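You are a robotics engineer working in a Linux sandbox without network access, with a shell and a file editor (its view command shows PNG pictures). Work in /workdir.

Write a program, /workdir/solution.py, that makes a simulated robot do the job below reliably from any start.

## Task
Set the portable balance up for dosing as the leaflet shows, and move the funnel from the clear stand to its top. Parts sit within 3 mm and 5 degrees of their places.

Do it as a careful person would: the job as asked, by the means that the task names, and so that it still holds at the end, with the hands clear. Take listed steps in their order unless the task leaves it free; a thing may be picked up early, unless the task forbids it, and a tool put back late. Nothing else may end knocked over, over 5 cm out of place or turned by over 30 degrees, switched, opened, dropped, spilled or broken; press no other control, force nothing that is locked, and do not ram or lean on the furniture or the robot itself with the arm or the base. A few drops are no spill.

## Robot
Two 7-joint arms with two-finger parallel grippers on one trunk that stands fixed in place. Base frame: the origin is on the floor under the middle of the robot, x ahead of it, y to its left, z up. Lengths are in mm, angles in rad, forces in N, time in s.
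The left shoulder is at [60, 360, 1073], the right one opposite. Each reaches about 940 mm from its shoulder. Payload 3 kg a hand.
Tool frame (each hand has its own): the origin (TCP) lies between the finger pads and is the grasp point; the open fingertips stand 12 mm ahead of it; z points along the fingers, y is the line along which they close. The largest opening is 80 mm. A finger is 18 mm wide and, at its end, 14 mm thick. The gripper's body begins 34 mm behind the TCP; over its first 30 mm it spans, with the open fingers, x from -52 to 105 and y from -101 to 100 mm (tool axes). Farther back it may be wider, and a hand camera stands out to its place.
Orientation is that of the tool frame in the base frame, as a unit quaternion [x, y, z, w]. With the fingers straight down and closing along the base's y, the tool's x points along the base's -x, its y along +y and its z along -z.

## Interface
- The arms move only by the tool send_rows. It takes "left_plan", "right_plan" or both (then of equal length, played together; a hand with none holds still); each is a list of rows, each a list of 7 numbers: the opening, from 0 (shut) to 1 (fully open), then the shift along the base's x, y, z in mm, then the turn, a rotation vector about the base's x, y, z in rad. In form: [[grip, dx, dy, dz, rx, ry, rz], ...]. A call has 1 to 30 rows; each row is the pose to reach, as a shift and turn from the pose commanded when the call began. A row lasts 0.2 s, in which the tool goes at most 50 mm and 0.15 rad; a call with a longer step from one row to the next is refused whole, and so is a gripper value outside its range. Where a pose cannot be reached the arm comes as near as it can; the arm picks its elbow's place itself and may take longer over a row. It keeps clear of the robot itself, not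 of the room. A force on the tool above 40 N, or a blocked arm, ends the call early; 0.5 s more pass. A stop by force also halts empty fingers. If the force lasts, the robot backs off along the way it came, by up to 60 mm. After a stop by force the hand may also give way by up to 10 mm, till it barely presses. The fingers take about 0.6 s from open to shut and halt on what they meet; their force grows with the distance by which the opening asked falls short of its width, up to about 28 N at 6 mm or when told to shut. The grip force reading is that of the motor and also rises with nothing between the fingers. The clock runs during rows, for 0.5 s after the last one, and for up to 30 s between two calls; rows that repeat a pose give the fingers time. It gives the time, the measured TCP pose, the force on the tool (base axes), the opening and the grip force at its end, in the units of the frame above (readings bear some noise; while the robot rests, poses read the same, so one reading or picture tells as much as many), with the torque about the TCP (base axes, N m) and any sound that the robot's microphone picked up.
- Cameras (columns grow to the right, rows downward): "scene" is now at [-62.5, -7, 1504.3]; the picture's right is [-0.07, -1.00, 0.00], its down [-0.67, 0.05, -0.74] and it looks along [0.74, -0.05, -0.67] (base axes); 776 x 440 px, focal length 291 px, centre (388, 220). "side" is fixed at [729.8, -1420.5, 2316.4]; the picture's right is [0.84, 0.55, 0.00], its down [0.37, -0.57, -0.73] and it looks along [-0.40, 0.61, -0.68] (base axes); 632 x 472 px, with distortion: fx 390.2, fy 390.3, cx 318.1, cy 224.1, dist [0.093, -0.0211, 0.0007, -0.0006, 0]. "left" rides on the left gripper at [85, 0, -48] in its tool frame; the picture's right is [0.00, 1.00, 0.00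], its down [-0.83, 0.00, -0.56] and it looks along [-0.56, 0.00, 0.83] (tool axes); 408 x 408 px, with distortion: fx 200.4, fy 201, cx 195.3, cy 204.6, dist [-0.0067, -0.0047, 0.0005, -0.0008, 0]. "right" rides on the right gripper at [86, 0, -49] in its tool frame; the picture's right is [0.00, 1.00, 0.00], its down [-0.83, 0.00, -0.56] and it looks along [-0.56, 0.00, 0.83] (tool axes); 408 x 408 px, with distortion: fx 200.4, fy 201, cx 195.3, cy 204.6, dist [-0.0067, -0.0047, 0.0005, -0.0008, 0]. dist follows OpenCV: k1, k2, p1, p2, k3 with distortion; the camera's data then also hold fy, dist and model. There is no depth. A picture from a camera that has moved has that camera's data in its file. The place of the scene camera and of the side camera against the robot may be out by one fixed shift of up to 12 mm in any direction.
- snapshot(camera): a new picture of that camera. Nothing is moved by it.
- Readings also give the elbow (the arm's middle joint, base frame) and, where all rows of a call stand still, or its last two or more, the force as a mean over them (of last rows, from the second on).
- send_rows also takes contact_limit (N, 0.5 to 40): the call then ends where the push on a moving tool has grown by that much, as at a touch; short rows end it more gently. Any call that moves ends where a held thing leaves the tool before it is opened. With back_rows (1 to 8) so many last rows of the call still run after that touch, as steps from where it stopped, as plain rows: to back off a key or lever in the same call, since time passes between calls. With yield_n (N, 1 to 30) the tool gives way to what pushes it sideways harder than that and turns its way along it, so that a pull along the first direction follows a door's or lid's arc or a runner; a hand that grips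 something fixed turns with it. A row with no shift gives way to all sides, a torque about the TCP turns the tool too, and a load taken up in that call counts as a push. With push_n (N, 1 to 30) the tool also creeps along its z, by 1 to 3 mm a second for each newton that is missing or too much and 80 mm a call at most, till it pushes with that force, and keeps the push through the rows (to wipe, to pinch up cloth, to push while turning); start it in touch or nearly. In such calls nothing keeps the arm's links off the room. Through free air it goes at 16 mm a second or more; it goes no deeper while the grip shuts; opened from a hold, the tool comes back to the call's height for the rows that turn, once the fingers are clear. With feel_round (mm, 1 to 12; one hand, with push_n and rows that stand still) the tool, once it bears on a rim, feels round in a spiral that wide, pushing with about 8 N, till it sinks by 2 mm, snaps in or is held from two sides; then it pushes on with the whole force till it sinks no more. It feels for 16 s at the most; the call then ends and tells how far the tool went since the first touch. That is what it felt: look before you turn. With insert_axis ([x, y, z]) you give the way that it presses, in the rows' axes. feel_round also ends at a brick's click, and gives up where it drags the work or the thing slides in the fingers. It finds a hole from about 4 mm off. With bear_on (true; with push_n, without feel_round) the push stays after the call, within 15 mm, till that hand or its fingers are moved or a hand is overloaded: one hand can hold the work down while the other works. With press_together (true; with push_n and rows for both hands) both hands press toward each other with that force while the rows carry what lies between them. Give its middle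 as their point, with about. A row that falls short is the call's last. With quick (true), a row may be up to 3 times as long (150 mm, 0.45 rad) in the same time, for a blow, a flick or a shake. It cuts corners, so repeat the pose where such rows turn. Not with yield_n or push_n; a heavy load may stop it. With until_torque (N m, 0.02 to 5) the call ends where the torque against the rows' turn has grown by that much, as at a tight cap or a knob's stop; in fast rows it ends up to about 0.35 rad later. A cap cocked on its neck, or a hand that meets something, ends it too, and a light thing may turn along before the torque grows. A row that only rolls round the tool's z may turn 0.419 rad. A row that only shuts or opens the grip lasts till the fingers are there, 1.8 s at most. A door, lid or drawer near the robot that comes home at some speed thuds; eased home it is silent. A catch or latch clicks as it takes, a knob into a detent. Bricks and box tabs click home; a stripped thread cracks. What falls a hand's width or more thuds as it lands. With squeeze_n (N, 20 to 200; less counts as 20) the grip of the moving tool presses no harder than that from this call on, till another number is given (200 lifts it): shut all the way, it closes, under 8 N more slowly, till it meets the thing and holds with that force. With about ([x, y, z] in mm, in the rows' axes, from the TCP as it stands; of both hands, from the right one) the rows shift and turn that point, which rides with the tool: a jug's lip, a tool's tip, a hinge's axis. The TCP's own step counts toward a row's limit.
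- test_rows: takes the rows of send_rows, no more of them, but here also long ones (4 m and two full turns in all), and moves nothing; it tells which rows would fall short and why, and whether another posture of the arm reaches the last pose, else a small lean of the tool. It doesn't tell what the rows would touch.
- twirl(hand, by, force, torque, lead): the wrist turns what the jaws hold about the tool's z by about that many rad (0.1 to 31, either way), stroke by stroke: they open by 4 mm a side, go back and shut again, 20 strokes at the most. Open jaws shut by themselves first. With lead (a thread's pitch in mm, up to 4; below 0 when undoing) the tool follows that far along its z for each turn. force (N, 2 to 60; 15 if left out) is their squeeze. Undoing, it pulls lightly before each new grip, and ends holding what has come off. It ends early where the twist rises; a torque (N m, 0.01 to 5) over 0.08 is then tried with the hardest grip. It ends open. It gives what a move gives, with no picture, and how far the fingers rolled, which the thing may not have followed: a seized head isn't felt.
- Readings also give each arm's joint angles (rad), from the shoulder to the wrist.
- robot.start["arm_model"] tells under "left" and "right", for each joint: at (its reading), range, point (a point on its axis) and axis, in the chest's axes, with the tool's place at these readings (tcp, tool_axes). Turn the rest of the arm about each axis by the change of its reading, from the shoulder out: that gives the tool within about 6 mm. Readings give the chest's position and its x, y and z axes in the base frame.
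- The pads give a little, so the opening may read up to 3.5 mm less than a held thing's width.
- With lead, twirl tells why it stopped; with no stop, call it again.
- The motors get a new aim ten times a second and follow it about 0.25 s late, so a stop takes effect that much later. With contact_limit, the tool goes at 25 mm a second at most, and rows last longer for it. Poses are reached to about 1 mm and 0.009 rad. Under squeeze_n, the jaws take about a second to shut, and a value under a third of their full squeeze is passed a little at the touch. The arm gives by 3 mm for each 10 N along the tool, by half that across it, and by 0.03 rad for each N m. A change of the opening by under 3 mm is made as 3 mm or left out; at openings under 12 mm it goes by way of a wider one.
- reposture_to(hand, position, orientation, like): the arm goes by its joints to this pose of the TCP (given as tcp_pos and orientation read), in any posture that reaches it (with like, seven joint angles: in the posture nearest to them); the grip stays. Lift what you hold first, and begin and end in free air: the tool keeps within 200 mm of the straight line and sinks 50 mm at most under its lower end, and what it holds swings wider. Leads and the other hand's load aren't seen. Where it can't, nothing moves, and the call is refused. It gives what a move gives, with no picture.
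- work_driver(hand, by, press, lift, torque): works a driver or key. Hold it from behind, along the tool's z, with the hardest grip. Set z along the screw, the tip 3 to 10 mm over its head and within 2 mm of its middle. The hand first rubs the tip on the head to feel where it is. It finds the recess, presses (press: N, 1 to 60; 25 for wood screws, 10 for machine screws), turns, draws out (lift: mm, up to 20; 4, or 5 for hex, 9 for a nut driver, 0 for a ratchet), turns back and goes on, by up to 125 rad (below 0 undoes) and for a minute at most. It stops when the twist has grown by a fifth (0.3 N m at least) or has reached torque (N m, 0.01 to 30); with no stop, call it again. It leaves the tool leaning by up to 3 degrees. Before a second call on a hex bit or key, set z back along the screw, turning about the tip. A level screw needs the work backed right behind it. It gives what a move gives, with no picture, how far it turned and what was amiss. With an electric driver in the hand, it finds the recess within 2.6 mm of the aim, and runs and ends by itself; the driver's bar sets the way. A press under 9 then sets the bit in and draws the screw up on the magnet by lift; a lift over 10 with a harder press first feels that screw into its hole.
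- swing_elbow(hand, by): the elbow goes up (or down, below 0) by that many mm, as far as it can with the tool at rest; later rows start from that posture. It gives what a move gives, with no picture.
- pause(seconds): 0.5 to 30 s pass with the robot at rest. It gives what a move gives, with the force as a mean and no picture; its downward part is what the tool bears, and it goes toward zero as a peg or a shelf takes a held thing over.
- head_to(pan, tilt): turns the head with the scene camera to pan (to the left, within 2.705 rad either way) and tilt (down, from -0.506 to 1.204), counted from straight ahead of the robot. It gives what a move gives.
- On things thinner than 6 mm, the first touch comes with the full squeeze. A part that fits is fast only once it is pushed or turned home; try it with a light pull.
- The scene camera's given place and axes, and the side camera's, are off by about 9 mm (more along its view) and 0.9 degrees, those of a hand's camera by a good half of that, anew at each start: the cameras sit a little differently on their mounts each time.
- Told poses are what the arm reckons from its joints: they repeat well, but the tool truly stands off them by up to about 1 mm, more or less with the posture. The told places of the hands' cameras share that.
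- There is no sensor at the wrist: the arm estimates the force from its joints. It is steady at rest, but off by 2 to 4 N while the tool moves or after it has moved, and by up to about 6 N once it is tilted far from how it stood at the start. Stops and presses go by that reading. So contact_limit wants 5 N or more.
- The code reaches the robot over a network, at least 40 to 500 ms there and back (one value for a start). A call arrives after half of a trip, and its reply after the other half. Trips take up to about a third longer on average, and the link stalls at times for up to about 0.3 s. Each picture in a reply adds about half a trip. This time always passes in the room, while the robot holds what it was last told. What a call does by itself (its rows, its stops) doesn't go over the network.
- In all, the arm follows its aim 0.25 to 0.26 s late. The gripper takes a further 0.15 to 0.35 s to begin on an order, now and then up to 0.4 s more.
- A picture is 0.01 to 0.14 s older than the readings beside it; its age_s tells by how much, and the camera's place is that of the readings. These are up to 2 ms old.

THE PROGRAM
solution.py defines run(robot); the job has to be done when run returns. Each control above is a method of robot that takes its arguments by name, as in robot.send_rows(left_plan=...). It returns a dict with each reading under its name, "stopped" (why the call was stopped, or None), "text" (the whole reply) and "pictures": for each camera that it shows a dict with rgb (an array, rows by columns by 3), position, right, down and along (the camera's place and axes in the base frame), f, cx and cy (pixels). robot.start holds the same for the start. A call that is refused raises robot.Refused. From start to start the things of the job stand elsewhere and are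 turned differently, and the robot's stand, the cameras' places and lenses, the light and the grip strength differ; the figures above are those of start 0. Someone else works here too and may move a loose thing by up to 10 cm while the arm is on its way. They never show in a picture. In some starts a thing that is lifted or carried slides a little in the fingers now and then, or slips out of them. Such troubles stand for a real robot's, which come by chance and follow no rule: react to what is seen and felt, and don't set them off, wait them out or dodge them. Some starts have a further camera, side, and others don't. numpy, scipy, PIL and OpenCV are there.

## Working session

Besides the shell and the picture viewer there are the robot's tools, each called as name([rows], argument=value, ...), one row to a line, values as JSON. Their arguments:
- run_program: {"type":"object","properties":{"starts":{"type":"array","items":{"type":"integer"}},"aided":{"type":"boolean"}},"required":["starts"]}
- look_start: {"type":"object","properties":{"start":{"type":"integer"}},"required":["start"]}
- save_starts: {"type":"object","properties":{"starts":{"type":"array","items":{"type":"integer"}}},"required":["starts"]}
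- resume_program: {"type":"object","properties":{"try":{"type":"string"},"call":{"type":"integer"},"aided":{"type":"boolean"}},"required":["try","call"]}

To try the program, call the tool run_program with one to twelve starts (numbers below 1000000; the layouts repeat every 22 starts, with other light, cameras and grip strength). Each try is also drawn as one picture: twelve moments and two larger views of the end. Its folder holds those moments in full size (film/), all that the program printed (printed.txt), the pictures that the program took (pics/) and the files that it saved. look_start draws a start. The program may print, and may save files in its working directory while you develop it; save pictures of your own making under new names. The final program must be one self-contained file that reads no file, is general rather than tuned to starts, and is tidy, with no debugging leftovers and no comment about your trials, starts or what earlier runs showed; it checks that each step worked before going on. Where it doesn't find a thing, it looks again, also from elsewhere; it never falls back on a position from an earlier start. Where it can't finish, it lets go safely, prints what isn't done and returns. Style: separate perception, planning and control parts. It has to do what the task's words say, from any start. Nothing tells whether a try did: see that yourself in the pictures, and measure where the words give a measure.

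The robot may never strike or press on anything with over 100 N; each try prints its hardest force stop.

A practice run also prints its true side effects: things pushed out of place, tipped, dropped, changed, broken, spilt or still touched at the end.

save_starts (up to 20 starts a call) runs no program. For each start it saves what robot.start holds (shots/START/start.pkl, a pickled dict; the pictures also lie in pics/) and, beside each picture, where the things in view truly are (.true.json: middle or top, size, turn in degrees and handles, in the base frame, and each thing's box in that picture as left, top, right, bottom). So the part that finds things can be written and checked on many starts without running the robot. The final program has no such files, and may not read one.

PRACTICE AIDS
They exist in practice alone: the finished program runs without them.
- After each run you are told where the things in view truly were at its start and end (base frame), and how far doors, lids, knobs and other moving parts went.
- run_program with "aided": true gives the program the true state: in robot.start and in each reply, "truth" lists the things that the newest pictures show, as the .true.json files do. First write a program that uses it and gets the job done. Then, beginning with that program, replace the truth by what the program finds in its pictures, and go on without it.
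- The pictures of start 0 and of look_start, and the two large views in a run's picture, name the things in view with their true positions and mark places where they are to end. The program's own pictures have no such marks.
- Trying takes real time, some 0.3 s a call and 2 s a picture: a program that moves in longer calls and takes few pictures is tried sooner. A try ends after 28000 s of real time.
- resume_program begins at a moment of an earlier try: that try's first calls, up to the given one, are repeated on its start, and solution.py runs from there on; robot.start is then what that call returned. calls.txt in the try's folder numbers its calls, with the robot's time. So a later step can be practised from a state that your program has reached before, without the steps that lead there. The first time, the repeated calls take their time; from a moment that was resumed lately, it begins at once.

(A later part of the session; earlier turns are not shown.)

```bash
cd /workdir && for d in runs/0[0-6]*_start*; do n=${d#runs/}; r=${n%%_*}; case $r in 058|061|062|064|065|067|068|069) continue;; esac; if [ -f $d/log.txt ]; then grep -q "TRUE\|MOVED\|ODD" $d/log.txt || echo "$n no-truth-in-log calls=$(wc -l < $d/calls.txt) first=$(head -1 $d/calls.txt) :: $(grep PRINT $d/log.txt | tail -2 | tr '\n' ';' | cut -c1-160)"; else echo "$n nolog calls=$(wc -l < $d/calls.txt) :: $(tail -1 $d/printed.txt | cut -c1-100)"; fi; done
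```

```text
003_start0 nolog calls=8 :: left go [ 600.   67. 1100.] -> [ 599.5   66.3 1099.9] f [-1.   0.5  0.1] w 80.0 stop None t 10.3 []
004_start0 nolog calls=69 :: right go [ 750. -300.  950.] -> [ 749.8 -299.7  949.5] f [ 1.  0. -1.] w 80.0 stop None t 76.3 []
005_start0 nolog calls=31 :: right go [772.9 -86.2 969.1] -> [772.8 -87.1 969.3] f [-0.2  0.7 -1.1] w 40.0 stop None t 26.4 []
006_start0 nolog calls=20 :: right go [ 748.2 -108.8  929.8] -> [ 744.2 -106.3  929.9] f [ 0.9 -0.7 -1.5] w 40.3 stop None t 23.4
007_start0 nolog calls=63 :: right go [ 870. -300.  870.] err [-163.9  177.6    3.1] [-17.78  40.14  42.61] f [ 1.4 -0.3 -1.5] w 
008_start0 nolog calls=62 :: left go [740.  40. 960.] err [0.  0.  0.1] [-0.24  0.07  0.04] f [-0.2 -1.1 -0.9] w 79.5 stop None t
009_start0 nolog calls=38 :: right True [ 741.64 -206.36  967.07] spare 152 True roll -170 bend 49 [ -16.   30.   33.  102.  -27.
009_start1 nolog calls=38 :: right True [ 741.64 -206.36  967.07] spare 151 True roll -170 bend 50 [ -16.   30.   33.  102.  -27.
009_start2 nolog calls=38 :: right True [ 741.64 -206.36  967.07] spare 152 True roll -170 bend 50 [ -16.   30.   32.  102.  -27.
009_start3 nolog calls=38 :: right True [ 741.64 -206.36  967.07] spare 152 True roll -170 bend 49 [ -16.   30.   33.  102.  -27.
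012_start1 nolog calls=67 :: cage True None ([751.0, 2.0, 858.0], [-4.6, -7.2, 0.2], 16.4) ([753.0, -107.0, 859.0], [1.1, -0.5, -
013_start1 nolog calls=78 :: 13 True None ([0, -1, 0], 1, 12.9, 0.0) ([0, 0, 0], 2, 13.0, 0.0)
021_start0 nolog calls=4 :: 
022_start10 no-truth-in-log calls=30 first=1 0.1 s test_rows :: 30 PRINT Stopped: no clear way back for the left arm;
022_start11 no-truth-in-log calls=30 first=1 0.5 s test_rows :: 30 PRINT Stopped: no clear way back for the left arm;
022_start21 no-truth-in-log calls=30 first=1 0.2 s test_rows :: 30 PRINT Stopped: no clear way back for the left arm;
022_start6 no-truth-in-log calls=30 first=1 0.2 s test_rows :: 30 PRINT Stopped: no clear way back for the left arm;
022_start8 no-truth-in-log calls=30 first=1 0.1 s test_rows :: 30 PRINT Stopped: no clear way back for the left arm;
022_start9 no-truth-in-log calls=30 first=1 0.2 s test_rows :: 30 PRINT Stopped: no clear way back for the left arm;
033_start18 no-truth-in-log calls=419 first=1 2.3 s send_rows :: 
033_start6 no-truth-in-log calls=6 first=1 2.2 s send_rows :: 
```

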